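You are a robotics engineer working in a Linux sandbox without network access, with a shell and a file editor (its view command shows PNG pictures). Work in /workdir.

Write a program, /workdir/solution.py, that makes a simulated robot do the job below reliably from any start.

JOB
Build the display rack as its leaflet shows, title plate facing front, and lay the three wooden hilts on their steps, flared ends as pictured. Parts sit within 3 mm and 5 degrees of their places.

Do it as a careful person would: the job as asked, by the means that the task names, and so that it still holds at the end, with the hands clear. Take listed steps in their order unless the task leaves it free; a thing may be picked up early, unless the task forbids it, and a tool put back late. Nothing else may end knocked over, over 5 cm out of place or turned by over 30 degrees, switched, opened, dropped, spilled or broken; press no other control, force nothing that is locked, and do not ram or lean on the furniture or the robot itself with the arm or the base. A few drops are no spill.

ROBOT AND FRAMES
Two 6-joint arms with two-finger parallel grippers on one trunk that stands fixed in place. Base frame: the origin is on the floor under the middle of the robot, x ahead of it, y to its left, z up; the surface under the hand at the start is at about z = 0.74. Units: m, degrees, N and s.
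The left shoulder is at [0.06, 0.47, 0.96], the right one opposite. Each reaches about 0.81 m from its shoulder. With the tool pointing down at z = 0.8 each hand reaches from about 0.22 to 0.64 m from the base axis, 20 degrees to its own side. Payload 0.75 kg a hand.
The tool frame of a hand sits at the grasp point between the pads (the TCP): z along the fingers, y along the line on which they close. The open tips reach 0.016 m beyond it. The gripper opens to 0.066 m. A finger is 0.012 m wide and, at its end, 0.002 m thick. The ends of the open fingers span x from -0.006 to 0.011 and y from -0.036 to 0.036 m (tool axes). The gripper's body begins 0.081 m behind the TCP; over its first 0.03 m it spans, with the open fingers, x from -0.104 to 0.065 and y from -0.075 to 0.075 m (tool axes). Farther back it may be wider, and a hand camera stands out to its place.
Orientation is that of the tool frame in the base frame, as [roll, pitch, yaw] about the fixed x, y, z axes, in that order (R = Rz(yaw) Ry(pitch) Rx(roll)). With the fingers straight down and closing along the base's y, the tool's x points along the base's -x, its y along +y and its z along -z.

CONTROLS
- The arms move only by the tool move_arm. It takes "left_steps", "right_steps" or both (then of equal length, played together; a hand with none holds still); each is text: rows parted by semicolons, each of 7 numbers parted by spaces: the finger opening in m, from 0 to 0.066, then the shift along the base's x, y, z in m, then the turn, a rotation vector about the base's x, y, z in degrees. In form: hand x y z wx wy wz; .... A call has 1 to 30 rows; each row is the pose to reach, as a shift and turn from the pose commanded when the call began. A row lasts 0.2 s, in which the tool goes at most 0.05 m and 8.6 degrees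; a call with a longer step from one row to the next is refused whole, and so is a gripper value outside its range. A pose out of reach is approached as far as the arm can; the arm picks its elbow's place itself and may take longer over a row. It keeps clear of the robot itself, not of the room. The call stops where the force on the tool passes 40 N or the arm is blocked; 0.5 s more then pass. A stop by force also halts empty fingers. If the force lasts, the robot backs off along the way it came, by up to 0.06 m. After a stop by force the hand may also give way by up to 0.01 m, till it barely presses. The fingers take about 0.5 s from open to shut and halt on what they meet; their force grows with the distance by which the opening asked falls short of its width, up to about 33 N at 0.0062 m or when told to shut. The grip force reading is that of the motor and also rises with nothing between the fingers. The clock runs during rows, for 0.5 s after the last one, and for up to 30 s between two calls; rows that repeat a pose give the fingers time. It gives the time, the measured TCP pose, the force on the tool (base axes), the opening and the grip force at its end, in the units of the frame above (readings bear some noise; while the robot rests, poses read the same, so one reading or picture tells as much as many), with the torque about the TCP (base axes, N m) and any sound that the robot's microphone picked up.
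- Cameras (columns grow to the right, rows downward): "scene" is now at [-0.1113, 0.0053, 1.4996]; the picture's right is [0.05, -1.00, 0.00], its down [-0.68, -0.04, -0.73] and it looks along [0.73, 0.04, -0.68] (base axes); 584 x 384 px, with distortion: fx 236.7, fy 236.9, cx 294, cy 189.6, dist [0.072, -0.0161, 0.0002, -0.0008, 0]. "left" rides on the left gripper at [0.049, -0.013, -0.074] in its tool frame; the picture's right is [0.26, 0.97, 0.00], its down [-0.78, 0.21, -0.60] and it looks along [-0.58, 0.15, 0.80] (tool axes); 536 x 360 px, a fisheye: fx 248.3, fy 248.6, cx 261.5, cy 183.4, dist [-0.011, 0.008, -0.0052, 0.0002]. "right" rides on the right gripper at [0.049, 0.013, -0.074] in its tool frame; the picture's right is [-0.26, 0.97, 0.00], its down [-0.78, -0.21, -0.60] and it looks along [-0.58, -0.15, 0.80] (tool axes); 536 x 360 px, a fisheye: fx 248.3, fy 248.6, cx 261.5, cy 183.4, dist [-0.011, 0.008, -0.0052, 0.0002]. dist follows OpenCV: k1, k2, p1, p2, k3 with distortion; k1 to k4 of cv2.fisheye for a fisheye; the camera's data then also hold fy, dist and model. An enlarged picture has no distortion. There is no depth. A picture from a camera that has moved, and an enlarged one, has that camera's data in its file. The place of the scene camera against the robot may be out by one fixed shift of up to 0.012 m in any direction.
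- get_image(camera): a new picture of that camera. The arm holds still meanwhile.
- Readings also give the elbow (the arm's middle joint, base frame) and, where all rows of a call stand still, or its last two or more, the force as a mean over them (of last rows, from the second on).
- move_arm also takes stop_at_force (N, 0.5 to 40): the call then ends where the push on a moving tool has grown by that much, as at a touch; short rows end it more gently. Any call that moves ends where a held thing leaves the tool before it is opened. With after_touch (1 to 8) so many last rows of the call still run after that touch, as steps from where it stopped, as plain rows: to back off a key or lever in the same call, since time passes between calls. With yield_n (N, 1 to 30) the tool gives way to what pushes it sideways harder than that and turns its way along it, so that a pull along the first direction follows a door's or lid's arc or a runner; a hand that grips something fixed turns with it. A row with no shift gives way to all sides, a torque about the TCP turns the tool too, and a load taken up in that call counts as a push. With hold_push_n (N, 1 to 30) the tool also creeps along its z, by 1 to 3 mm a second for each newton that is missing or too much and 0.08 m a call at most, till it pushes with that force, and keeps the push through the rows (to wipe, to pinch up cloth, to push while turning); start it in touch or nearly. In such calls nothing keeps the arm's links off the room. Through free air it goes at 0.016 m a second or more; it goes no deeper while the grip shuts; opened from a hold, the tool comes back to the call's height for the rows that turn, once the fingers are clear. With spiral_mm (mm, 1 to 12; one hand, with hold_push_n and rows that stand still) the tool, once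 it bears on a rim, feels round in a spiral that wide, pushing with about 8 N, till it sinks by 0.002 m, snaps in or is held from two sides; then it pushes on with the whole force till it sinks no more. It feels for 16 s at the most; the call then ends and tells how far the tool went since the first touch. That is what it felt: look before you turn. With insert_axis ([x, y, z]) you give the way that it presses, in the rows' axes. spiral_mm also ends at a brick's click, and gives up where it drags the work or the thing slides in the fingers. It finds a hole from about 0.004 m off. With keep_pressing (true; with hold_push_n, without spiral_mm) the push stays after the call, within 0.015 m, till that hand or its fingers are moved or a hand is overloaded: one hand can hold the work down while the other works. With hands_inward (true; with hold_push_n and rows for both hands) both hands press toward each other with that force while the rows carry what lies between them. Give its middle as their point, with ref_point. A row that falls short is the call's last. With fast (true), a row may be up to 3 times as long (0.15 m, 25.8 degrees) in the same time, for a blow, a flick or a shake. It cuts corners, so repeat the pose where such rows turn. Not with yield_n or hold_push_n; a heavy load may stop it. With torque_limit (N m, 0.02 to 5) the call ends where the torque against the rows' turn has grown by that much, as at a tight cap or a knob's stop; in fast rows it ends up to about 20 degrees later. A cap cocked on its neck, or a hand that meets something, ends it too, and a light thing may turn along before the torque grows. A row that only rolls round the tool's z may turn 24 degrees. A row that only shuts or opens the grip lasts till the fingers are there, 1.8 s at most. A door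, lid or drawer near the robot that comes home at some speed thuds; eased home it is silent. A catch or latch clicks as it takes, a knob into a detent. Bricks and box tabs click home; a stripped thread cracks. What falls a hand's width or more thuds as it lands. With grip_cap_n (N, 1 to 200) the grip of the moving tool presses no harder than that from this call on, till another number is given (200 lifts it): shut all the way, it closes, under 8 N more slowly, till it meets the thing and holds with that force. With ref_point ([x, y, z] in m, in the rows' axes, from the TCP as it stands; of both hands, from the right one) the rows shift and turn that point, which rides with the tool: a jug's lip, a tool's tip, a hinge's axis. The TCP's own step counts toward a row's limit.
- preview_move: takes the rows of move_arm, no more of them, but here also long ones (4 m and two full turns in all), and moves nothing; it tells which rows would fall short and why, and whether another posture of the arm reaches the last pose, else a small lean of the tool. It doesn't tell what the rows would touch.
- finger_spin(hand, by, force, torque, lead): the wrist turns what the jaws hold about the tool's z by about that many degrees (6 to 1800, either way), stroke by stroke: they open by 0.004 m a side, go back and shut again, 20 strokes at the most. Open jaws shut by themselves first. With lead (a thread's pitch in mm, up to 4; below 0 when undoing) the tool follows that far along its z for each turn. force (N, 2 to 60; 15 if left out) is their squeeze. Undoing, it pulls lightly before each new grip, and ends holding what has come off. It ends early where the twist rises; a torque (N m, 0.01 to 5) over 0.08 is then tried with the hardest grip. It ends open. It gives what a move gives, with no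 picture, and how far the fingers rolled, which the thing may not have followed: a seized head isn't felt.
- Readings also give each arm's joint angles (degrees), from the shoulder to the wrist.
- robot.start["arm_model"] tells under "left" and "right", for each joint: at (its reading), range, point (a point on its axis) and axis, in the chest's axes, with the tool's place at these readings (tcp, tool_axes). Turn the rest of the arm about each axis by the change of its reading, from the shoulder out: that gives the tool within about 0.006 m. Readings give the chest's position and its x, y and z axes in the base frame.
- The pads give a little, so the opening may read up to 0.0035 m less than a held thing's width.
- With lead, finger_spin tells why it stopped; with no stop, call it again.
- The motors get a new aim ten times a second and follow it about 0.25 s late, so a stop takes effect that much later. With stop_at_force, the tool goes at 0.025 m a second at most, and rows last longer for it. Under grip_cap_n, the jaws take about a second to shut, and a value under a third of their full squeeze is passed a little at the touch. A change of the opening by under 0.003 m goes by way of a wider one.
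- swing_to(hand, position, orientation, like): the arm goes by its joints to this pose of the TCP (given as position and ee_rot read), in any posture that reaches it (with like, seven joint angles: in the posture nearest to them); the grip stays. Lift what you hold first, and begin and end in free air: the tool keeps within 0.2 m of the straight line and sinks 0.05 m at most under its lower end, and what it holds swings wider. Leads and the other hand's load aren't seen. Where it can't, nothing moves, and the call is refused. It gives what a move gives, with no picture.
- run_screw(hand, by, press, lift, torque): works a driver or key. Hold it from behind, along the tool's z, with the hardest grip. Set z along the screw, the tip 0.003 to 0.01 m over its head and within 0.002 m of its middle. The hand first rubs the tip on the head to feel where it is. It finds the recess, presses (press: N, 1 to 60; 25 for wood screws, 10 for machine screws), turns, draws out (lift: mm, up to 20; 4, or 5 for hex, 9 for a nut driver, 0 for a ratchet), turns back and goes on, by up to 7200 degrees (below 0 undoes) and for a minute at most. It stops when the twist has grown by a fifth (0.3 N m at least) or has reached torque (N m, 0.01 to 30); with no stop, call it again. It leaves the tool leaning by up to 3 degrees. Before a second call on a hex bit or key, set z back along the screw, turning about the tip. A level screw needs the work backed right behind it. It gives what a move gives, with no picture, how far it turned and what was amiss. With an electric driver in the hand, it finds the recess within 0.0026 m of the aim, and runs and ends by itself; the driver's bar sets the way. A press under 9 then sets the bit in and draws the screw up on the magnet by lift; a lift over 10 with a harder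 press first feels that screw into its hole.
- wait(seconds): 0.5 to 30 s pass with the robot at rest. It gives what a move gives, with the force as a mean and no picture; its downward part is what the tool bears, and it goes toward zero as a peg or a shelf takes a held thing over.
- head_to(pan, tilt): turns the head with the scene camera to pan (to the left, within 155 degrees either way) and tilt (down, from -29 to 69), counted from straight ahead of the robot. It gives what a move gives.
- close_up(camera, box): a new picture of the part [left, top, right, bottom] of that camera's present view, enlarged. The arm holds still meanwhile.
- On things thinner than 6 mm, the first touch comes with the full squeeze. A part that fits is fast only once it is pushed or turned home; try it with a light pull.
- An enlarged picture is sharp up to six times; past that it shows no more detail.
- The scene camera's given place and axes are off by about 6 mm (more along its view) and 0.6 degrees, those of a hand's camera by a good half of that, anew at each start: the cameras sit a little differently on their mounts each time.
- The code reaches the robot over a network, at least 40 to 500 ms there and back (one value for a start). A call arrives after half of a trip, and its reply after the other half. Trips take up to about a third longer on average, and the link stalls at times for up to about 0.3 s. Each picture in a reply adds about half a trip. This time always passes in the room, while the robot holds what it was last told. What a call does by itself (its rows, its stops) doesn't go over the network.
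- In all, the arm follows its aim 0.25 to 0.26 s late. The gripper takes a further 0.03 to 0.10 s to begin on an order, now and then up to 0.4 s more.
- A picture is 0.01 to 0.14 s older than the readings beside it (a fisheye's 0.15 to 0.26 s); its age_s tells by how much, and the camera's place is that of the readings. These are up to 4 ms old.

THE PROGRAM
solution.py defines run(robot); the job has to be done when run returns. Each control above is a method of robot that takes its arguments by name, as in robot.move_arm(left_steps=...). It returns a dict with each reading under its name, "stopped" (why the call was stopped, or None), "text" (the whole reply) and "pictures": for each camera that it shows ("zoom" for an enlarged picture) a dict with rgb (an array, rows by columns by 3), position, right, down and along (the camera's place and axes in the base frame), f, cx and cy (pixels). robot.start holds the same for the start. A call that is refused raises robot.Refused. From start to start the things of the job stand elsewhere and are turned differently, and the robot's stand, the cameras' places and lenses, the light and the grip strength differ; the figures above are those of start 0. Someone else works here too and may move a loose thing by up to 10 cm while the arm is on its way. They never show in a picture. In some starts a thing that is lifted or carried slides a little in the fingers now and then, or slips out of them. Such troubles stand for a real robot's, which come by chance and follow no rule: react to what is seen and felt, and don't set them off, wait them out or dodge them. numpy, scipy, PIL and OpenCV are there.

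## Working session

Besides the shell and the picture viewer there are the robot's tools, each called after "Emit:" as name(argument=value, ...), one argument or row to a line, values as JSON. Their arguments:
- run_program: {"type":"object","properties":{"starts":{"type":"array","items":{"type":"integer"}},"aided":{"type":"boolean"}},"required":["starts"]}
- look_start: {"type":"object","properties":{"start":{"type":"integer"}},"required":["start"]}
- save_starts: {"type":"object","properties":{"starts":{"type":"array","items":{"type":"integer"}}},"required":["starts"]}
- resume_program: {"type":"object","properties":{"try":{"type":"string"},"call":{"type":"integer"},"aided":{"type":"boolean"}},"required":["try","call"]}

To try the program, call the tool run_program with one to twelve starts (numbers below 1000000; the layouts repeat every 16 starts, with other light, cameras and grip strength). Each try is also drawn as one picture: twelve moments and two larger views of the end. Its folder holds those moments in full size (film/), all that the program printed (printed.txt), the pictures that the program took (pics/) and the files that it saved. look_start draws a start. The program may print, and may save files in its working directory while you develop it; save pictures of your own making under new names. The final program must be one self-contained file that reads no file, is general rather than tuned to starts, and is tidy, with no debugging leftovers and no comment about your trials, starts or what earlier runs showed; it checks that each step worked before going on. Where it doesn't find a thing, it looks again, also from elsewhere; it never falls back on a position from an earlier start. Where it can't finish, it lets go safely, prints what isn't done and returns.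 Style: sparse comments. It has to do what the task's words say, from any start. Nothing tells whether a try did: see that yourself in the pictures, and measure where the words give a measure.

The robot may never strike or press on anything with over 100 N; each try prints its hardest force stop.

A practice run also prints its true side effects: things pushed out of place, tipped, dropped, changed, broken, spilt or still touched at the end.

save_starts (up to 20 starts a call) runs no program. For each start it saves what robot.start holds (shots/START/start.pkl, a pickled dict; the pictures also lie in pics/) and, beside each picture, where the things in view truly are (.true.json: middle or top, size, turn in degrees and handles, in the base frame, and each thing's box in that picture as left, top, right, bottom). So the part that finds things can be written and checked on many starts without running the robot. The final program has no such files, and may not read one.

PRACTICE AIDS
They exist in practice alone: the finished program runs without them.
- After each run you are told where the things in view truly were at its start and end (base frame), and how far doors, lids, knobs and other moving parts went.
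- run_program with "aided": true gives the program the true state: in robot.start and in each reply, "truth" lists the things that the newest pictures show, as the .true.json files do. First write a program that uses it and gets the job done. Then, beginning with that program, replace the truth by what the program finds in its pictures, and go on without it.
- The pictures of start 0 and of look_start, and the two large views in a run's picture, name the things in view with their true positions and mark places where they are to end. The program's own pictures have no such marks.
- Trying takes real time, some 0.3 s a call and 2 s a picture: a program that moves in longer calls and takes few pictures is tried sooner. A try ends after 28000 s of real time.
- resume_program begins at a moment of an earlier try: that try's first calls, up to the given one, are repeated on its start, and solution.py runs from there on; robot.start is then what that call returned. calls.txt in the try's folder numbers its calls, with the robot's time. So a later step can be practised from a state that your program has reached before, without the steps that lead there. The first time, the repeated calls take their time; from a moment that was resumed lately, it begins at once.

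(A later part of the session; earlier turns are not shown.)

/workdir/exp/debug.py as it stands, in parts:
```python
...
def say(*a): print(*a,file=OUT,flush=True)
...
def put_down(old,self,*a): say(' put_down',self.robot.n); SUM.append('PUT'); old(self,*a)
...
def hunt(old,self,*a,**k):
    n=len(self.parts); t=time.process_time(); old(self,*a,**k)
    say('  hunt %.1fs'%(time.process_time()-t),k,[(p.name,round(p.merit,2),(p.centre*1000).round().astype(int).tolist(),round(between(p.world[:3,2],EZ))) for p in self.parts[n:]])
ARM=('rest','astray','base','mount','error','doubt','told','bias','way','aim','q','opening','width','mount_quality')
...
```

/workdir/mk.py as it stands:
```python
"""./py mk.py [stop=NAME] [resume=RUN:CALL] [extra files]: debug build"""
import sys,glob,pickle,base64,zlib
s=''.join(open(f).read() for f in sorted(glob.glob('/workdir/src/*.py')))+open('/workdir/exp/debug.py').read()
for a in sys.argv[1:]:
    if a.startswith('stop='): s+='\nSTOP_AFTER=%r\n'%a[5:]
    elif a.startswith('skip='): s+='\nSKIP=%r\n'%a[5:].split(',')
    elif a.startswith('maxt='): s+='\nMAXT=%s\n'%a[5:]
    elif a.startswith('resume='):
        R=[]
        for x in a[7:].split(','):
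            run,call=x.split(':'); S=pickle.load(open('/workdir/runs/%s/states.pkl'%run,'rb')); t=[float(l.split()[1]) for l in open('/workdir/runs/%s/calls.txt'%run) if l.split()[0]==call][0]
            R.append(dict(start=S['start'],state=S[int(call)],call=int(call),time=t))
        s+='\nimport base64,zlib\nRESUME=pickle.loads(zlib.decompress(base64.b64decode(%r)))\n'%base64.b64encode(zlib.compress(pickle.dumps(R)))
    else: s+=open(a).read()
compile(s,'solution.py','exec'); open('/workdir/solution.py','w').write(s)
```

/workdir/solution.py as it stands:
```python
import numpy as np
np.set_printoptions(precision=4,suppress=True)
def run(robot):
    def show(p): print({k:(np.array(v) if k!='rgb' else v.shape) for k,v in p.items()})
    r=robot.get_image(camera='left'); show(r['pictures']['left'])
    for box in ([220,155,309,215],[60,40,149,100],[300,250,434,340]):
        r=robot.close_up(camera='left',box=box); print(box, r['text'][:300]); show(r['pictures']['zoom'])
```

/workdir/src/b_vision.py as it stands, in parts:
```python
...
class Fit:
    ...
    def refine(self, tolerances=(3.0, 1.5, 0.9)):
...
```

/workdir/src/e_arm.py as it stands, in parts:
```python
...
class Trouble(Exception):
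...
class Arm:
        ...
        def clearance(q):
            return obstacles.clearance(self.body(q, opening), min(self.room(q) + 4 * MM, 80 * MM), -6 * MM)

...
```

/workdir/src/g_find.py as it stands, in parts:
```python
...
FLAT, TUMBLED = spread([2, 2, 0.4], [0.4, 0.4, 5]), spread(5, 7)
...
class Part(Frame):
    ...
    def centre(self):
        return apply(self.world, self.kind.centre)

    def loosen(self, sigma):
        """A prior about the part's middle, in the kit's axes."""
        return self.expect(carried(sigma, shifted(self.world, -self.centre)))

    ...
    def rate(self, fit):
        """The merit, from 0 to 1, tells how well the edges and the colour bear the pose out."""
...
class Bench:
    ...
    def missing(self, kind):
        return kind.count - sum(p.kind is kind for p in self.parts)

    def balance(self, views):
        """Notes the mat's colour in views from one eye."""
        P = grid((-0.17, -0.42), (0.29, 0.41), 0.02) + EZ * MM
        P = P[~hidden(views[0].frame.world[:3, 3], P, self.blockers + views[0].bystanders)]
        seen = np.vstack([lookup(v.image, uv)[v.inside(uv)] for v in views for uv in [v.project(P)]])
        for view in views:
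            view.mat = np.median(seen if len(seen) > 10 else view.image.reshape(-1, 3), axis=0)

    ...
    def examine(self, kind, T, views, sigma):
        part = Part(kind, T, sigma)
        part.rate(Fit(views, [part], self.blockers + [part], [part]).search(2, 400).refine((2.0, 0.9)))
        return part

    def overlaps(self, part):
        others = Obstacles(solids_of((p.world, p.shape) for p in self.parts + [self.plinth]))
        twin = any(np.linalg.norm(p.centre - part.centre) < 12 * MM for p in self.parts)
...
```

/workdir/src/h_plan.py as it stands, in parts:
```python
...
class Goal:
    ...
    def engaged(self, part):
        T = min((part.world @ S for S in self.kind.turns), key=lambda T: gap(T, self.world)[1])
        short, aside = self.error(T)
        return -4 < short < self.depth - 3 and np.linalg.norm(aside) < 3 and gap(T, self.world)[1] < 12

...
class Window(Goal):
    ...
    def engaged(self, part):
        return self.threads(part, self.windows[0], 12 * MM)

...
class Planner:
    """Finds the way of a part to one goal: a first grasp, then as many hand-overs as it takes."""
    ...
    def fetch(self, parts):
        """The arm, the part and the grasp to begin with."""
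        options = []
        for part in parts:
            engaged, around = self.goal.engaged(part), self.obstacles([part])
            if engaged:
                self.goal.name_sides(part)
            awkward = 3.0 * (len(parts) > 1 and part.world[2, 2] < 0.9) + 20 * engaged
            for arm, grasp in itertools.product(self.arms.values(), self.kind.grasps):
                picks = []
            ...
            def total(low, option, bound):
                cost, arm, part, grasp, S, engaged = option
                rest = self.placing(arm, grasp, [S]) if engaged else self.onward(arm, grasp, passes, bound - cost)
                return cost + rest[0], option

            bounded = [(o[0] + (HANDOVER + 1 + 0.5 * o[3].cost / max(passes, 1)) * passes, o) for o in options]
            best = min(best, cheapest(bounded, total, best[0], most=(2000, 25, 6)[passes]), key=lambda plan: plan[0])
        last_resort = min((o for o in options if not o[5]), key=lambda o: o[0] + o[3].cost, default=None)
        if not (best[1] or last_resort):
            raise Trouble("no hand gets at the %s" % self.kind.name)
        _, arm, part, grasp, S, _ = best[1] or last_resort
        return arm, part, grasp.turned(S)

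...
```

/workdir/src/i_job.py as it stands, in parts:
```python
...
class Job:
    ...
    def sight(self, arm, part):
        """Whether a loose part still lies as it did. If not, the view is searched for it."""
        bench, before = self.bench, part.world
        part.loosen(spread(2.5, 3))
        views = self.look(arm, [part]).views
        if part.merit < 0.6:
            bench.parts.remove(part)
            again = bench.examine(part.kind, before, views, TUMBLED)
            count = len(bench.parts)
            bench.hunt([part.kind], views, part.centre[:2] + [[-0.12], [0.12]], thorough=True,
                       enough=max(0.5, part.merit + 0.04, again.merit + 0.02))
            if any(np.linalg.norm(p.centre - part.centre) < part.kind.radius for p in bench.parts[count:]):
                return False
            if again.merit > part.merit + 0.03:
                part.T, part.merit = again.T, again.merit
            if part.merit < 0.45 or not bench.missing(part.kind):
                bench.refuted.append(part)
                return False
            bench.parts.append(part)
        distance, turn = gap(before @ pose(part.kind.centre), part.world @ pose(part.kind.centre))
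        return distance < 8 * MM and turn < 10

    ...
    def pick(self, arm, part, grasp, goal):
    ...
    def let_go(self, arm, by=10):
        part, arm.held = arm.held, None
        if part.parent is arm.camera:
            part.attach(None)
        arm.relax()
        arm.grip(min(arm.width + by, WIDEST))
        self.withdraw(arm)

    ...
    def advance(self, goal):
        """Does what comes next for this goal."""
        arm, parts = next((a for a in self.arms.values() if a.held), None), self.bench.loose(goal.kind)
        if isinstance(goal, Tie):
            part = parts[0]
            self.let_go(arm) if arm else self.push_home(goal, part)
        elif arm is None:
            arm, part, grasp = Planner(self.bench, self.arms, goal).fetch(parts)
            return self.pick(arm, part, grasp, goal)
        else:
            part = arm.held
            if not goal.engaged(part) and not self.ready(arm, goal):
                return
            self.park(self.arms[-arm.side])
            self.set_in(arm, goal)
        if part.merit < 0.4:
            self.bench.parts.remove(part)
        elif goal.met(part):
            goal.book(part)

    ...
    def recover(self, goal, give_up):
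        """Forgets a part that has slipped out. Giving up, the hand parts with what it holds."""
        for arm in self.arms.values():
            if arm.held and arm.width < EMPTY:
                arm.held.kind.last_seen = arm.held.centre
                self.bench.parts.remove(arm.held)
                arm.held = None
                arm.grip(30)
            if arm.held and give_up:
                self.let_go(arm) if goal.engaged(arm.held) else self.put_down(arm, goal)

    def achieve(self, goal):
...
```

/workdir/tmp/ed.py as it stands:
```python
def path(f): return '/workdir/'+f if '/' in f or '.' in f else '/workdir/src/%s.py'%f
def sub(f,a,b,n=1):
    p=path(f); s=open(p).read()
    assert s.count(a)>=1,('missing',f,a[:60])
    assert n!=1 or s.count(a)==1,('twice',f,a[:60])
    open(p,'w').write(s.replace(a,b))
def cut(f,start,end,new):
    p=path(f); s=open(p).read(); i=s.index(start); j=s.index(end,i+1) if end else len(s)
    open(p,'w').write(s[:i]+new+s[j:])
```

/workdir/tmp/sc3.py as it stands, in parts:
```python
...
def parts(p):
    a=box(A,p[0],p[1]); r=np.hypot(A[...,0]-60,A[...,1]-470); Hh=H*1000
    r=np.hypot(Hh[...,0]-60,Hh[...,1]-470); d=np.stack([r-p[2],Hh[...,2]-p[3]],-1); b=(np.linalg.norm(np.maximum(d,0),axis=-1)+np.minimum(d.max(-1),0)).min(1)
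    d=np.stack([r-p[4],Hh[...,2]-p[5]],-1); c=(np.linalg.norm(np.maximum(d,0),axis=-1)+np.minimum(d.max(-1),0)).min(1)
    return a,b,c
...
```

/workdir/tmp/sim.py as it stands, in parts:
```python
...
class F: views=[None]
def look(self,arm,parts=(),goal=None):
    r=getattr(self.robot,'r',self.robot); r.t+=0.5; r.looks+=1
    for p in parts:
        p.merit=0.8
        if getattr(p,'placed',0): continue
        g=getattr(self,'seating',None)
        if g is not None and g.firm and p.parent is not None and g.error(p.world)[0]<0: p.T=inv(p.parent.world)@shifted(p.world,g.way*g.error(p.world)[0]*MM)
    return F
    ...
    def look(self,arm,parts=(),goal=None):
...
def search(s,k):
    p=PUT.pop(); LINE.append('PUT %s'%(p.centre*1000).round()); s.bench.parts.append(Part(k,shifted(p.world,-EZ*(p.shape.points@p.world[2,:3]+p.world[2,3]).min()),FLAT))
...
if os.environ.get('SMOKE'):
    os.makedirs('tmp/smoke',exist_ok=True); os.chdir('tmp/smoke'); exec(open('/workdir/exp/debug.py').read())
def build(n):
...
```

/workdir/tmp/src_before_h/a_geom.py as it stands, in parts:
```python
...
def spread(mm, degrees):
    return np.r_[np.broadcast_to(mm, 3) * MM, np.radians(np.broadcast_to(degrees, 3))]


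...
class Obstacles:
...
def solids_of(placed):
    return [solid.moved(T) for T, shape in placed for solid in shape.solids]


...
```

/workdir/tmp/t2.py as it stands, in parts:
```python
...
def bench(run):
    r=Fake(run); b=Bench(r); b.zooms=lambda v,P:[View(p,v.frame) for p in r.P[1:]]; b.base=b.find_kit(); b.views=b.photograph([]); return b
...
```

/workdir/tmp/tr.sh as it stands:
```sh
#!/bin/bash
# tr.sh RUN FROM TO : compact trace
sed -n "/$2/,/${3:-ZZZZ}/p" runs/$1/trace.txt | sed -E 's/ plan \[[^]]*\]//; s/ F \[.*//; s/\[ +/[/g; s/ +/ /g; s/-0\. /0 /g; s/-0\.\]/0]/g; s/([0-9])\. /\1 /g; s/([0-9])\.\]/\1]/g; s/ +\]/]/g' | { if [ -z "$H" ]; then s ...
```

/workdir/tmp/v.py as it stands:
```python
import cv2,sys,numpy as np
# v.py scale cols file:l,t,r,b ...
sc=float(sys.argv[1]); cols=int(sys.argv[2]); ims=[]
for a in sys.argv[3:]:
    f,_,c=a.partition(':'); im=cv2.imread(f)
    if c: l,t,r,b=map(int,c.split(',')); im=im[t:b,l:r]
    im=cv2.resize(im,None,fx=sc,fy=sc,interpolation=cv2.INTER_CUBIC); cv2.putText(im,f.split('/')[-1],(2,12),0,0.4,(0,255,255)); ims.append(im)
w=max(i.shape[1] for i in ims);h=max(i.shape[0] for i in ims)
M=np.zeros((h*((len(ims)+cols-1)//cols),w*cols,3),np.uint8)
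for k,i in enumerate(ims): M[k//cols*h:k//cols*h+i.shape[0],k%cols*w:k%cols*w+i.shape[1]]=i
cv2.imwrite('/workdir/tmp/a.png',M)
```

```bash
cd /workdir; W=200 tmp/tr.sh 025_start44 '===== right saddle of step 2' 'close_on 443'; grep -m1 hunt runs/025_start44/trace.txt | sed 's/np.float64//g'; ls runs/025_start44/o_043* runs/025_start44/o_044*; rm -f tmp/a.png; R=runs/025_start44; ./py tmp/v.py 1.4 2 $(ls $R/o_043[3-9].jpg $R/o_0440.jpg 2>/dev/null | head -4)
```

```text
===== right saddle of step 2 432
-- state 432 right saddle of step 2 t=753
 look 435 l q0.65/303 cam [1.2 -0.6 -2.2] | saddle m0.56 0.56/81 [0.8 -1.2 -0.2 -1.3 0.8 2.3]
 hunt 27.5s {'thorough': True, 'enough': np.float64(0.6037786935550242)} [('saddle', np.float64(0.65), [76, 454, 12], 113)]
 NOT AS EXPECTED 0.5637786935550242
-- state 435 right saddle of step 2 t=770
 look 437 l q0.60/253 cam [1 1.7 -0.5] | saddle m0.15 0.25/64 [-3.5 -2.9 6.5 10.4 -1.2 3.7]
 hunt 20.2s {'thorough': True, 'enough': 0.5} [('saddle', np.float64(0.64), [132, 449, -6], 91)]
 NOT AS EXPECTED 0.14636046505381456
-- state 437 right saddle of step 2 t=805
 look 439 l q0.63/447 cam [0.7 -2 -0.9] | saddle m0.53 0.53/73 [-0.3 -0.3 -0.9 -0.3 -0.6 -0.8]
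 hunt 22.9s {'thorough': True, 'enough': np.float64(0.5674839958909085)} [('saddle', np.float64(0.67), [87, 458, 4], 22)]
 NOT AS EXPECTED 0.5274839958909084
-- state 439 right saddle of step 2 t=835
 look 441 l q0.69/621 cam [0.7 -1.6 -0.6] | saddle m0.84 0.84/74 [-0.5 0.1 0.8 -0.4 -0.8 0.2]
 look 443 l q0.65/672 cam [0.3 0.5 -1.7] | saddle m0.73 0.73/107 [0 -0.1 -0.3 0.3 0.1 0]
 close_on 443 left saddle tilt 1 az 18 camz -0.8 at [-14 0 7] w 16 centre [-6.3 398.3 15.8]
  hunt 34.9s {} [('title plate', (0.9), [-153, 0, 16], 0), ('upright', (0.74), [58, 215, 53], 0), ('upright', (0.72), [58, 285, 53], 0), ('red hilt', (0.7), [28, -310, 22], 90), ('brown hilt', (0.65), [-122, -310, 22], 90), ('cream hilt', (0.61), [-46, -310, 21], 90), ('peg', (0.88), [158, 344, 30], 0), ('peg', (0.87), [-151, 386, 30], 0), ('saddle', (0.84), [-141, 105, 15], 0), ('saddle', (0.83), [-163, 233, 15], 0), ('saddle', (0.82), [-6, 399, 15], 0), ('rail', (0.79), [180, -306, 7], 0), ('saddle', (0.78), [-64, 276, 15], 0), ('saddle', (0.78), [55, 386, 15], 0), ('saddle', (0.71), [130, 450, -4], 90)]
runs/025_start44/o_0432.jpg
runs/025_start44/o_0435.jpg
runs/025_start44/o_0437.jpg
runs/025_start44/o_0439.jpg
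runs/025_start44/o_0441.jpg
runs/025_start44/o_0443.jpg
```

View /workdir/tmp/a.png

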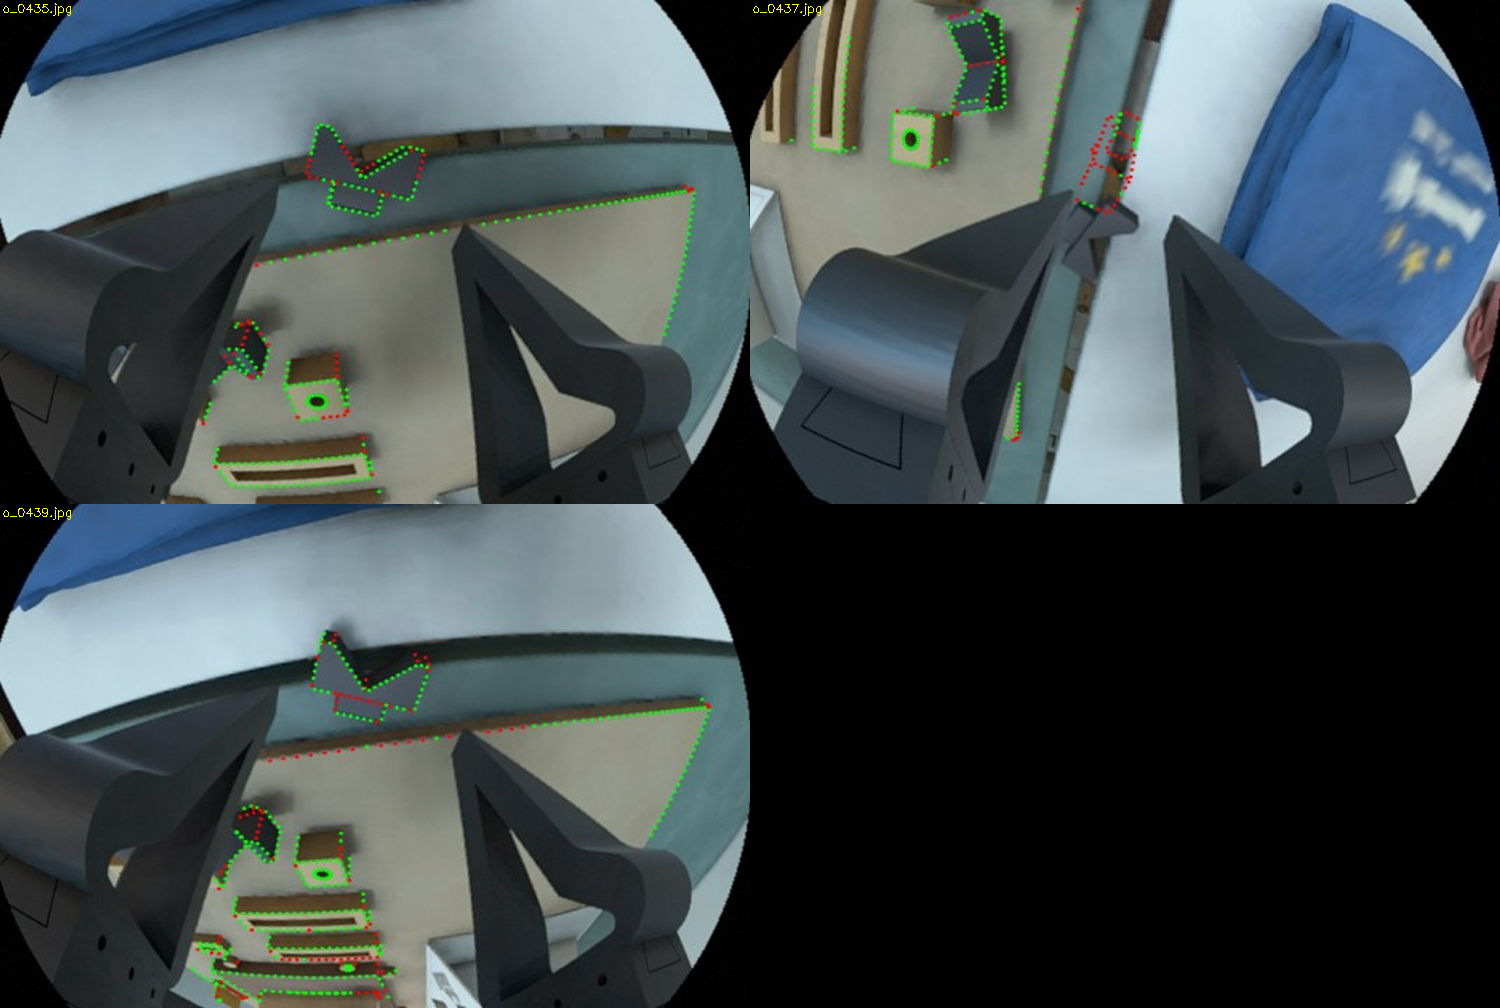

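```bash
cd /workdir; cat > tmp/e.py <<'E'
from ed import *
cut('i_job','        part.loosen(spread(2.5, 3))\n','        distance, turn = gap(before','''        views = self.look(arm, [part.loosen(spread(2.5, 2.5))]).views
        if part.merit < 0.6:
            bench.parts.remove(part)
            again = bench.examine(part.kind, before, views, TUMBLED)
            if again.merit > part.merit + 0.04:
                part.T, part.merit = again.T, again.merit
            count, reach = len(bench.parts), 0.015 if part.merit > 0.48 else 0.12
            bench.hunt([part.kind], views, part.centre[:2] + [[-reach], [reach]], True, max(0.55, part.merit + 0.07))
            if any(np.linalg.norm(p.centre - part.centre) < part.kind.radius for p in bench.parts[count:]):
                return False
            if part.merit < 0.45 or not bench.missing(part.kind):
                bench.refuted.append(part)
                return False
            bench.parts.append(part)
''')
sub('g_find','''        part.rate(Fit(views, [part], self.blockers + [part], [part]).search(2, 400).refine((2.0, 0.9)))
''','''        part.rate(Fit(views, [part], self.blockers + [part], [part]).search(2, 400).refine((2.0, 0.9)))
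        if part.merit > 0.45:
            afloat = Obstacles(solids_of((t.world, t.shape) for t in self.blockers)).clearance([(part.world, part.shape)])
            part.merit -= 0.02 * max(afloat / MM - 3, 0)
''')
sub('i_job','''                self.let_go(arm) if goal.engaged(arm.held) else self.put_down(arm, goal)
''','''                self.let_go(arm) if goal.engaged(arm.held) else self.put_down(arm, goal)
''')
sub('i_job','''            arm, part, grasp = Planner(self.bench, self.arms, goal).fetch(parts)
            return self.pick(arm, part, grasp, goal)
''','''            plan = Planner(self.bench, self.arms, goal).fetch(parts)
            if plan is None:
                self.bench.forget(parts)
                raise Trouble("no hand gets at the %s" % goal.kind.name)
            return self.pick(*plan, goal)
''')
sub('h_plan','''        if not (best[1] or last_resort):
            raise Trouble("no hand gets at the %s" % self.kind.name)
''','''        if not (best[1] or last_resort):
            return None
''')
sub('h_plan','''"""The arm, the part and the grasp to begin with."""''','''"""The arm, the part and the grasp to begin with, or None."""''')
sub('g_find','''    def balance(self''','''    def forget(self, parts):
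        """Drops parts that may have been imagined. It takes a better fit to believe in them again."""
        self.parts = [p for p in self.parts if p not in parts]
        self.refuted += parts

    def balance(self''')
sub('i_job','''                bench.refuted.append(part)
''','''                bench.forget([part])
''')
sub('exp/debug.py',"say('  hunt %.1fs'%(time.process_time()-t),k,[(p.name,round(p.merit,2),","say('  hunt %.1fs'%(time.process_time()-t),[(p.name,round(float(p.merit),2),")
E
./py tmp/e.py; grep -n "doubted" src/g_find.py; (SMOKE=1 timeout 550 ./py tmp/sim.py 12 2>&1 | tail -22 | cut -c1-260) & (timeout 550 ./py tmp/sim.py 15 11 2>&1 | cut -c1-330 > tmp/d15.txt); wait; grep -v -E "upright|rail|peg|hilt|plate" tmp/d15.txt
```

```text
251:            doubted = sum(p.kind is part.kind and np.linalg.norm(p.centre - part.centre) < 15 * MM for p in self.refuted)
252:            if part.merit > enough + 0.1 * doubted and self.missing(part.kind) and not self.overlaps(part):
== layout 12
right upright    12.5s  78 L[tilt 15 az  180 camz -0.9 w19 p[ 8  0 37]] R[tilt 29 az   96 camz -1.0 w19 p[-14   0  24]] -> tilt 45 az   -0 camz -1.0 bend 1.54 wrist 0.67 room 5.2
left upright      5.6s  39 L[tilt 30 az    0 camz -0.4 w19 p[ 8  0 37]] -> tilt 30 az   -0 camz -0.4 bend 0.93 wrist 0.92 room 30.0
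rail             15.7s 121 R[tilt 30 az  -25 camz -0.4 w24 p[-28   0   0]] -> tilt 28 az   90 camz -0.4 bend 1.10 wrist 0.94 room 10.3 R[tilt 13 az   90 camz -0.6 w24 p[-60   0   0]] -> tilt 15 az   90 camz -0.6 bend 0.98 wrist 1.07 room 15.2
<string>:14: UserWarning: Gimbal lock detected. Setting third angle to zero since it is not possible to uniquely determine all angles.
right peg        16.5s  80 L[tilt 45 az   79 camz -1.0 w15 p[ 0 -1 52]] R[tilt 72 az  108 camz 0.3 w11 p[-1  1 36]] -> tilt 90 az   75 camz 0.6 bend 1.52 wrist 1.29 room 4.6
left peg         10.5s  48 L[tilt 45 az   36 camz -1.0 w11 p[ 1  1 36]] -> tilt 45 az  -90 camz -1.0 bend 1.01 wrist 0.88 room 5.0
right saddle 3   11.5s  45 R[tilt 30 az  125 camz -1.0 w42 p[ 0  0 10]] -> tilt 30 az   90 camz -1.0 bend 1.00 wrist 1.04 room 4.2
right saddle 2   13.4s  83 L[tilt 15 az   62 camz -0.6 w20 p[-18   4  10]] R[tilt 44 az   81 camz -0.4 w16 p[14  0  7]] -> tilt 30 az   -0 camz -1.0 bend 1.39 wrist 0.75 room 3.1
right saddle 1   13.2s  90 L[tilt 30 az   35 camz -1.0 w16 p[-1  0  5]] R[tilt 36 az  119 camz -1.0 w16 p[14  0  7]] -> tilt 30 az   -0 camz -1.0 bend 1.55 wrist 0.68 room 3.0
left saddle 3     8.6s  43 L[tilt 45 az  -90 camz -1.0 w42 p[ 0  0 10]] -> tilt 45 az  -90 camz -1.0 bend 0.90 wrist 0.93 room 4.1
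left saddle 2     8.1s  41 L[tilt 15 az   14 camz -0.9 w16 p[-14   0   7]] -> tilt 15 az    0 camz -0.9 bend 0.78 wrist 1.17 room 3.1
left saddle 1     7.8s  36 L[tilt 15 az -163 camz -0.6 w16 p[14  0  7]] -> tilt 15 az    0 camz -0.6 bend 0.88 wrist 1.08 room 3.3
title plate       8.0s  41 R[tilt  0 az -110 camz -0.8 w3 p[ 0  0 20]] -> tilt  0 az  -48 camz -0.8 bend 1.00 wrist 1.13 room 9.0
cream hilt       10.1s  29 R[tilt 15 az   90 camz -0.9 w33 p[ 6  0 -5]] -> tilt 15 az   90 camz -0.9 bend 1.04 wrist 0.99 room 17.1
red hilt         12.2s  29 R[tilt 30 az   90 camz -1.0 w33 p[ 5  0 -6]] -> tilt 30 az   90 camz -1.0 bend 1.01 wrist 0.92 room 9.7
brown hilt        8.7s  29 R[tilt 45 az   90 camz -1.0 w33 p[ 4  0 -7]] -> tilt 47 az   75 camz -0.9 bend 1.12 wrist 0.67 room 8.8
sim 850.6000000000005 calls <function Wrap.__getattr__.<locals>.f at 0x7fc215546980> looks <function Wrap.__getattr__.<locals>.f at 0x7fc2176d79c0>
== layout 15
e_arm.py:157: UserWarning: Gimbal lock detected. Setting third angle to zero since it is not possible to uniquely determine all angles.
right saddle 3    8.6s  81 L[tilt  0 az  146 camz -0.8 w20 p[18  5 10]] R[tilt 51 az   91 camz -0.9 w16 p[-14   0   7]] -> tilt 30 az    0 camz -1.0 bend 0.68 wrist 1.05 room 3.0
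right saddle 2    6.4s  84 L[tilt  0 az   39 camz -0.8 w20 p[18  5 10]] R[tilt 53 az   87 camz -0.9 w16 p[-14   0   7]] -> tilt 15 az    0 camz -0.9 bend 0.69 wrist 1.19 room 3.1
right saddle 1    6.6s  89 L[tilt 15 az -138 camz -0.9 w16 p[-14   0   7]] R[tilt 70 az   34 camz -0.2 w16 p[14  0  7]] -> tilt 45 az    0 camz -1.0 bend 1.33 wrist 0.76 room 3.1
left saddle 3     3.1s  48 L[tilt 45 az   42 camz -1.0 w42 p[ 0  0 10]] -> tilt 45 az  -90 camz -1.0 bend 0.74 wrist 1.07 room 4.1
left saddle 2     2.8s  44 L[tilt 15 az  -48 camz -0.9 w16 p[-14   0   7]] -> tilt 15 az    0 camz -0.9 bend 0.82 wrist 1.13 room 3.1
left saddle 1     1.8s  32 L[tilt 15 az   32 camz -0.9 w16 p[-14   0   7]] -> tilt 15 az    0 camz -0.9 bend 1.09 wrist 0.96 room 3.1
sim 889.7000000000006 calls 410 looks 143
== layout 11
right saddle 3    6.5s  44 L[tilt 45 az  -72 camz -1.0 w16 p[14  0  7]] -> tilt 45 az    0 camz -1.0 bend 0.42 wrist 1.06 room 3.1
right saddle 2    4.0s  35 L[tilt 30 az   75 camz -1.0 w16 p[-14   0   7]] -> tilt 30 az    0 camz -1.0 bend 0.47 wrist 1.16 room 3.1
right saddle 1    3.3s  41 L[tilt 30 az  145 camz -1.0 w16 p[-14   0   7]] -> tilt 30 az    0 camz -1.0 bend 0.78 wrist 1.01 room 3.0
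left saddle 3     2.4s  42 L[tilt 30 az   35 camz -1.0 w42 p[ 0  0 10]] -> tilt 30 az  -90 camz -1.0 bend 0.72 wrist 1.19 room 4.2
left saddle 2     2.0s  39 L[tilt  0 az    0 camz -0.8 w16 p[14  0  7]] -> tilt  0 az  123 camz -0.8 bend 0.74 wrist 1.36 room 4.0
left saddle 1    10.3s 115 L[tilt 30 az   71 camz -1.0 w42 p[ 0  0 10]] R[tilt 67 az  110 camz -0.5 w16 p[0 0 5]] L[tilt 43 az -112 camz -0.9 w16 p[-14   0   7]] -> tilt 60 az   -0 camz -0.9 bend 1.69 wrist 0.84 room 3.2
sim 791.1000000000005 calls 382 looks 135
```

```bash
cd /workdir; ./py mk.py maxt=3
```

```text
(no output)
```

Emit:
run_program(
  starts=[53,60,47,43],
)

```text
start 53: the program ran to its end; ended at 2191 s after 1076 calls; force stops 0; side effects: none; picture: runs/027_start53/film.png
truly, at the start (base frame, m): stepped upright middle [0.513, 0.125, 0.805], turned -90.0 degrees; stepped upright middle [0.513, 0.195, 0.805], turned -90.0 degrees; oak tie rail middle [0.568, -0.395, 0.769], turned -90.0 degrees; locking peg middle [0.4, 0.202, 0.782], turned -38.0 degrees; locking peg middle [0.53, 0.233, 0.782], turned -173.0 degrees; hilt saddle middle [0.295, -0.167, 0.767], turned -89.0 degrees; hilt saddle middle [0.261, 0.296, 0.755], turned -167.0 degrees; hilt saddle middle [0.259, 0.164, 0.755], turned 176.0 degrees; hilt saddle middle [0.626, 0.216, 0.767], turned 66.0 degrees; hilt saddle middle [0.559, 0.324, 0.767], turned 135.0 degrees; hilt saddle middle [0.386, 0.308, 0.767], turned 24.0 degrees; brass title plate middle [0.303, -0.09, 0.767], turned -90.0 degrees; cream wooden hilt middle [0.408, -0.4, 0.774], turned -90.0 degrees; red wooden hilt middle [0.483, -0.4, 0.774], turned -90.0 degrees; brown wooden hilt middle [0.32, -0.42, 0.775], turned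 108.0 degrees; walnut plinth middle [0.455, -0.09, 0.761], turned -90.0 degrees
truly, at the end (base frame, m): stepped upright middle [0.469, -0.16, 0.808], turned -90.0 degrees; stepped upright middle [0.469, -0.02, 0.808], turned -90.0 degrees; oak tie rail middle [0.516, -0.089, 0.817], turned -90.0 degrees; locking peg middle [0.515, -0.18, 0.834], turned 10.0 degrees; locking peg middle [0.516, 0.002, 0.834], turned 65.0 degrees; hilt saddle middle [0.519, -0.16, 0.865], turned 90.0 degrees; hilt saddle middle [0.519, -0.02, 0.865], turned -90.0 degrees; hilt saddle middle [0.469, -0.019, 0.835], turned -90.0 degrees; hilt saddle middle [0.419, -0.02, 0.805], turned 90.0 degrees; hilt saddle middle [0.419, -0.159, 0.805], turned -90.0 degrees; hilt saddle middle [0.468, -0.16, 0.835], turned 90.0 degrees; brass title plate middle [0.372, -0.089, 0.778], turned -90.0 degrees; cream wooden hilt middle [0.419, -0.089, 0.826], turned -90.0 degrees; red wooden hilt middle [0.469, -0.091, 0.856], turned -90.0 degrees; brown wooden hilt middle [0.519, -0.089, 0.886], turned -90.0 degrees
title plate: the title plate doesn't go in
The rack is built.
R upR: H s 1/1 | L upR: 1/1 | rail: 1/1 s 1/1 N | R peg: s 1/2 | L peg: s 1/1 | R3: 1/1 | R2: H 1/1 | R1: H 1/1 | L3: s 2/2 | L2: H H s s s s s s s 7/8 | L1: SEARCH s 2/3 | title plate: s s s s s s s s T s s s s 5/5 | cream hilt: 0/0 0/0 | red hilt: 0/0 | brown hilt: SEARCH 0/0 0/0
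calls 1076 sim 2191 real 4573 cpu 772

start 60: the program ran to its end; ended at 1718 s after 942 calls; force stops 0; side effects: none; picture: runs/027_start60/film.png
truly, at the start (base frame, m): stepped upright middle [0.513, 0.175, 0.805], turned -90.0 degrees; stepped upright middle [0.513, 0.245, 0.805], turned -90.0 degrees; oak tie rail middle [0.635, -0.346, 0.759], turned -25.0 degrees; locking peg middle [0.304, 0.346, 0.782], turned 49.0 degrees; locking peg middle [0.613, 0.304, 0.782], turned -99.0 degrees; hilt saddle middle [0.449, 0.358, 0.767], turned -55.0 degrees; hilt saddle middle [0.586, 0.409, 0.748], turned 152.0 degrees; hilt saddle middle [0.292, 0.193, 0.767], turned 107.0 degrees; hilt saddle middle [0.314, 0.065, 0.767], turned -55.0 degrees; hilt saddle middle [0.39, 0.235, 0.768], turned -90.0 degrees; hilt saddle middle [0.509, 0.345, 0.767], turned -76.0 degrees; brass title plate middle [0.303, -0.04, 0.767], turned -90.0 degrees; cream wooden hilt middle [0.408, -0.35, 0.774], turned -90.0 degrees; red wooden hilt middle [0.483, -0.35, 0.774], turned -90.0 degrees; brown wooden hilt middle [0.333, -0.35, 0.774], turned -90.0 degrees; walnut plinth middle [0.455, -0.04, 0.761], turned -90.0 degrees
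truly, at the end (base frame, m): stepped upright middle [0.469, 0.03, 0.808], turned -91.0 degrees; stepped upright middle [0.468, -0.11, 0.808], turned -90.0 degrees; oak tie rail middle [0.515, -0.041, 0.817], turned 90.0 degrees; locking peg middle [0.515, -0.132, 0.834], turned -132.0 degrees; locking peg middle [0.515, 0.05, 0.834], turned 141.0 degrees; hilt saddle middle [0.419, 0.03, 0.805], turned -90.0 degrees; hilt saddle middle [0.468, -0.11, 0.835], turned 90.0 degrees; hilt saddle middle [0.469, 0.03, 0.835], turned -90.0 degrees; hilt saddle middle [0.518, -0.11, 0.865], turned -89.0 degrees; hilt saddle middle [0.518, 0.03, 0.865], turned -90.0 degrees; hilt saddle middle [0.418, -0.109, 0.805], turned 90.0 degrees; brass title plate middle [0.372, -0.039, 0.778], turned -90.0 degrees; cream wooden hilt middle [0.418, -0.041, 0.826], turned -90.0 degrees; red wooden hilt middle [0.468, -0.041, 0.856], turned -90.0 degrees; brown wooden hilt middle [0.518, -0.039, 0.886], turned -90.0 degrees
right saddle of step 1: the saddle wasn't caught
right saddle of step 1: the saddle wasn't caught
The rack is built.
R upR: H s 1/1 | L upR: s s s 4/4 | rail: s s 1/1 s 2/3 N | R peg: H 1/1 | L peg: s s 2/2 | R3: 1/1 | R2: H 1/1 | R1: H T H T PUT H s 1/1 | L3: 1/1 | L2: H H s s s 3/3 | L1: SEARCH 1/1 | title plate: 1/1 | cream hilt: 0/0 | red hilt: 0/0 | brown hilt: 0/0
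calls 942 sim 1718 real 3716 cpu 630

start 47: the program ran to its end; ended at 1746 s after 909 calls; force stops 0; side effects: none; picture: runs/027_start47/film.png
truly, at the start (base frame, m): stepped upright middle [0.563, 0.225, 0.805], turned -90.0 degrees; stepped upright middle [0.563, 0.295, 0.805], turned -90.0 degrees; oak tie rail middle [0.618, -0.295, 0.769], turned -90.0 degrees; locking peg middle [0.645, 0.404, 0.782], turned 62.0 degrees; locking peg middle [0.411, 0.314, 0.782], turned -130.0 degrees; hilt saddle middle [0.358, 0.409, 0.767], turned 132.0 degrees; hilt saddle middle [0.305, 0.253, 0.748], turned 42.0 degrees; hilt saddle middle [0.478, 0.455, 0.748], turned -68.0 degrees; hilt saddle middle [0.475, 0.374, 0.767], turned -138.0 degrees; hilt saddle middle [0.418, 0.388, 0.767], turned -138.0 degrees; hilt saddle middle [0.664, 0.339, 0.767], turned -58.0 degrees; brass title plate middle [0.353, 0.01, 0.767], turned -90.0 degrees; cream wooden hilt middle [0.458, -0.3, 0.774], turned -90.0 degrees; red wooden hilt middle [0.533, -0.3, 0.774], turned -90.0 degrees; brown wooden hilt middle [0.383, -0.3, 0.774], turned -90.0 degrees; walnut plinth middle [0.506, 0.01, 0.761], turned -90.0 degrees
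truly, at the end (base frame, m): stepped upright middle [0.519, 0.08, 0.808], turned -90.0 degrees; stepped upright middle [0.519, -0.06, 0.808], turned -90.0 degrees; oak tie rail middle [0.566, 0.009, 0.817], turned -90.0 degrees; locking peg middle [0.566, 0.1, 0.834], turned -76.0 degrees; locking peg middle [0.566, -0.082, 0.834], turned 99.0 degrees; hilt saddle middle [0.519, -0.06, 0.835], turned 90.0 degrees; hilt saddle middle [0.469, 0.08, 0.805], turned 90.0 degrees; hilt saddle middle [0.569, -0.06, 0.865], turned -90.0 degrees; hilt saddle middle [0.519, 0.08, 0.835], turned -90.0 degrees; hilt saddle middle [0.569, 0.08, 0.865], turned 90.0 degrees; hilt saddle middle [0.469, -0.059, 0.805], turned 90.0 degrees; brass title plate middle [0.423, 0.01, 0.778], turned -90.0 degrees; cream wooden hilt middle [0.469, 0.01, 0.826], turned -90.0 degrees; red wooden hilt middle [0.519, 0.009, 0.856], turned -90.0 degrees; brown wooden hilt middle [0.569, 0.01, 0.886], turned -90.0 degrees
The rack is built.
R upR: H s 1/1 | L upR: s 2/3 | rail: s 1/1 s 1/1 N | R peg: H s s 2/2 | L peg: s s 3/3 | R3: moved moved H 1/1 | R2: H 1/1 | R1: H 1/1 | L3: 1/1 | L2: 1/2 | L1: SEARCH H H 1/1 | title plate: 1/1 | cream hilt: 0/0 | red hilt: 0/0 0/0 | brown hilt: 0/0
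calls 909 sim 1746 real 3772 cpu 770

start 43: the program ran to its end; ended at 1636 s after 898 calls; force stops 0; side effects: none; picture: runs/027_start43/film.png
truly, at the start (base frame, m): stepped upright middle [0.563, 0.275, 0.805], turned -90.0 degrees; stepped upright middle [0.563, 0.345, 0.805], turned -90.0 degrees; oak tie rail middle [0.646, -0.314, 0.759], turned 62.0 degrees; locking peg middle [0.493, 0.238, 0.782], turned 94.0 degrees; locking peg middle [0.577, 0.473, 0.782], turned -121.0 degrees; hilt saddle middle [0.532, 0.438, 0.767], turned -88.0 degrees; hilt saddle middle [0.443, 0.533, 0.748], turned 71.0 degrees; hilt saddle middle [0.465, 0.453, 0.767], turned -15.0 degrees; hilt saddle middle [0.68, 0.443, 0.767], turned 35.0 degrees; hilt saddle middle [0.355, 0.447, 0.767], turned 55.0 degrees; hilt saddle middle [0.687, 0.316, 0.767], turned 18.0 degrees; brass title plate middle [0.353, 0.06, 0.767], turned -90.0 degrees; cream wooden hilt middle [0.458, -0.25, 0.774], turned -90.0 degrees; red wooden hilt middle [0.533, -0.25, 0.774], turned -90.0 degrees; brown wooden hilt middle [0.383, -0.25, 0.774], turned -90.0 degrees; walnut plinth middle [0.506, 0.06, 0.761], turned -90.0 degrees
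truly, at the end (base frame, m): stepped upright middle [0.519, -0.011, 0.808], turned -90.0 degrees; stepped upright middle [0.519, 0.129, 0.808], turned -90.0 degrees; oak tie rail middle [0.566, 0.058, 0.817], turned 90.0 degrees; locking peg middle [0.566, 0.149, 0.834], turned 149.0 degrees; locking peg middle [0.566, -0.033, 0.834], turned 109.0 degrees; hilt saddle middle [0.519, 0.129, 0.835], turned 90.0 degrees; hilt saddle middle [0.469, 0.129, 0.805], turned -90.0 degrees; hilt saddle middle [0.519, -0.011, 0.835], turned -90.0 degrees; hilt saddle middle [0.569, 0.129, 0.865], turned -90.0 degrees; hilt saddle middle [0.469, -0.01, 0.805], turned -90.0 degrees; hilt saddle middle [0.569, -0.011, 0.865], turned 90.0 degrees; brass title plate middle [0.422, 0.059, 0.778], turned -90.0 degrees; cream wooden hilt middle [0.469, 0.058, 0.826], turned -90.0 degrees; red wooden hilt middle [0.519, 0.058, 0.856], turned -90.0 degrees; brown wooden hilt middle [0.569, 0.06, 0.886], turned -90.0 degrees
right peg: the peg wasn't caught
right peg: the peg wasn't caught
title plate: the title plate slipped out
cream hilt: the right arm was stopped: stopped in row 5 (right hand): the held thing left the tool; the commanded pose is now the measured one
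The rack is built.
R upR: s 1/1 | L upR: 1/1 | rail: 1/1 s 1/1 N | R peg: H T H T PUT H s 1/1 | L peg: SEARCH 1/1 | R3: 1/1 | R2: s 1/1 | R1: 1/1 | L3: s 1/2 | L2: 1/1 | L1: H H H H s 1/2 | title plate: T SEARCH 1/1 | cream hilt: T SEARCH 0/0 | red hilt: 0/0 | brown hilt: 0/0
calls 898 sim 1636 real 3534 cpu 644
```

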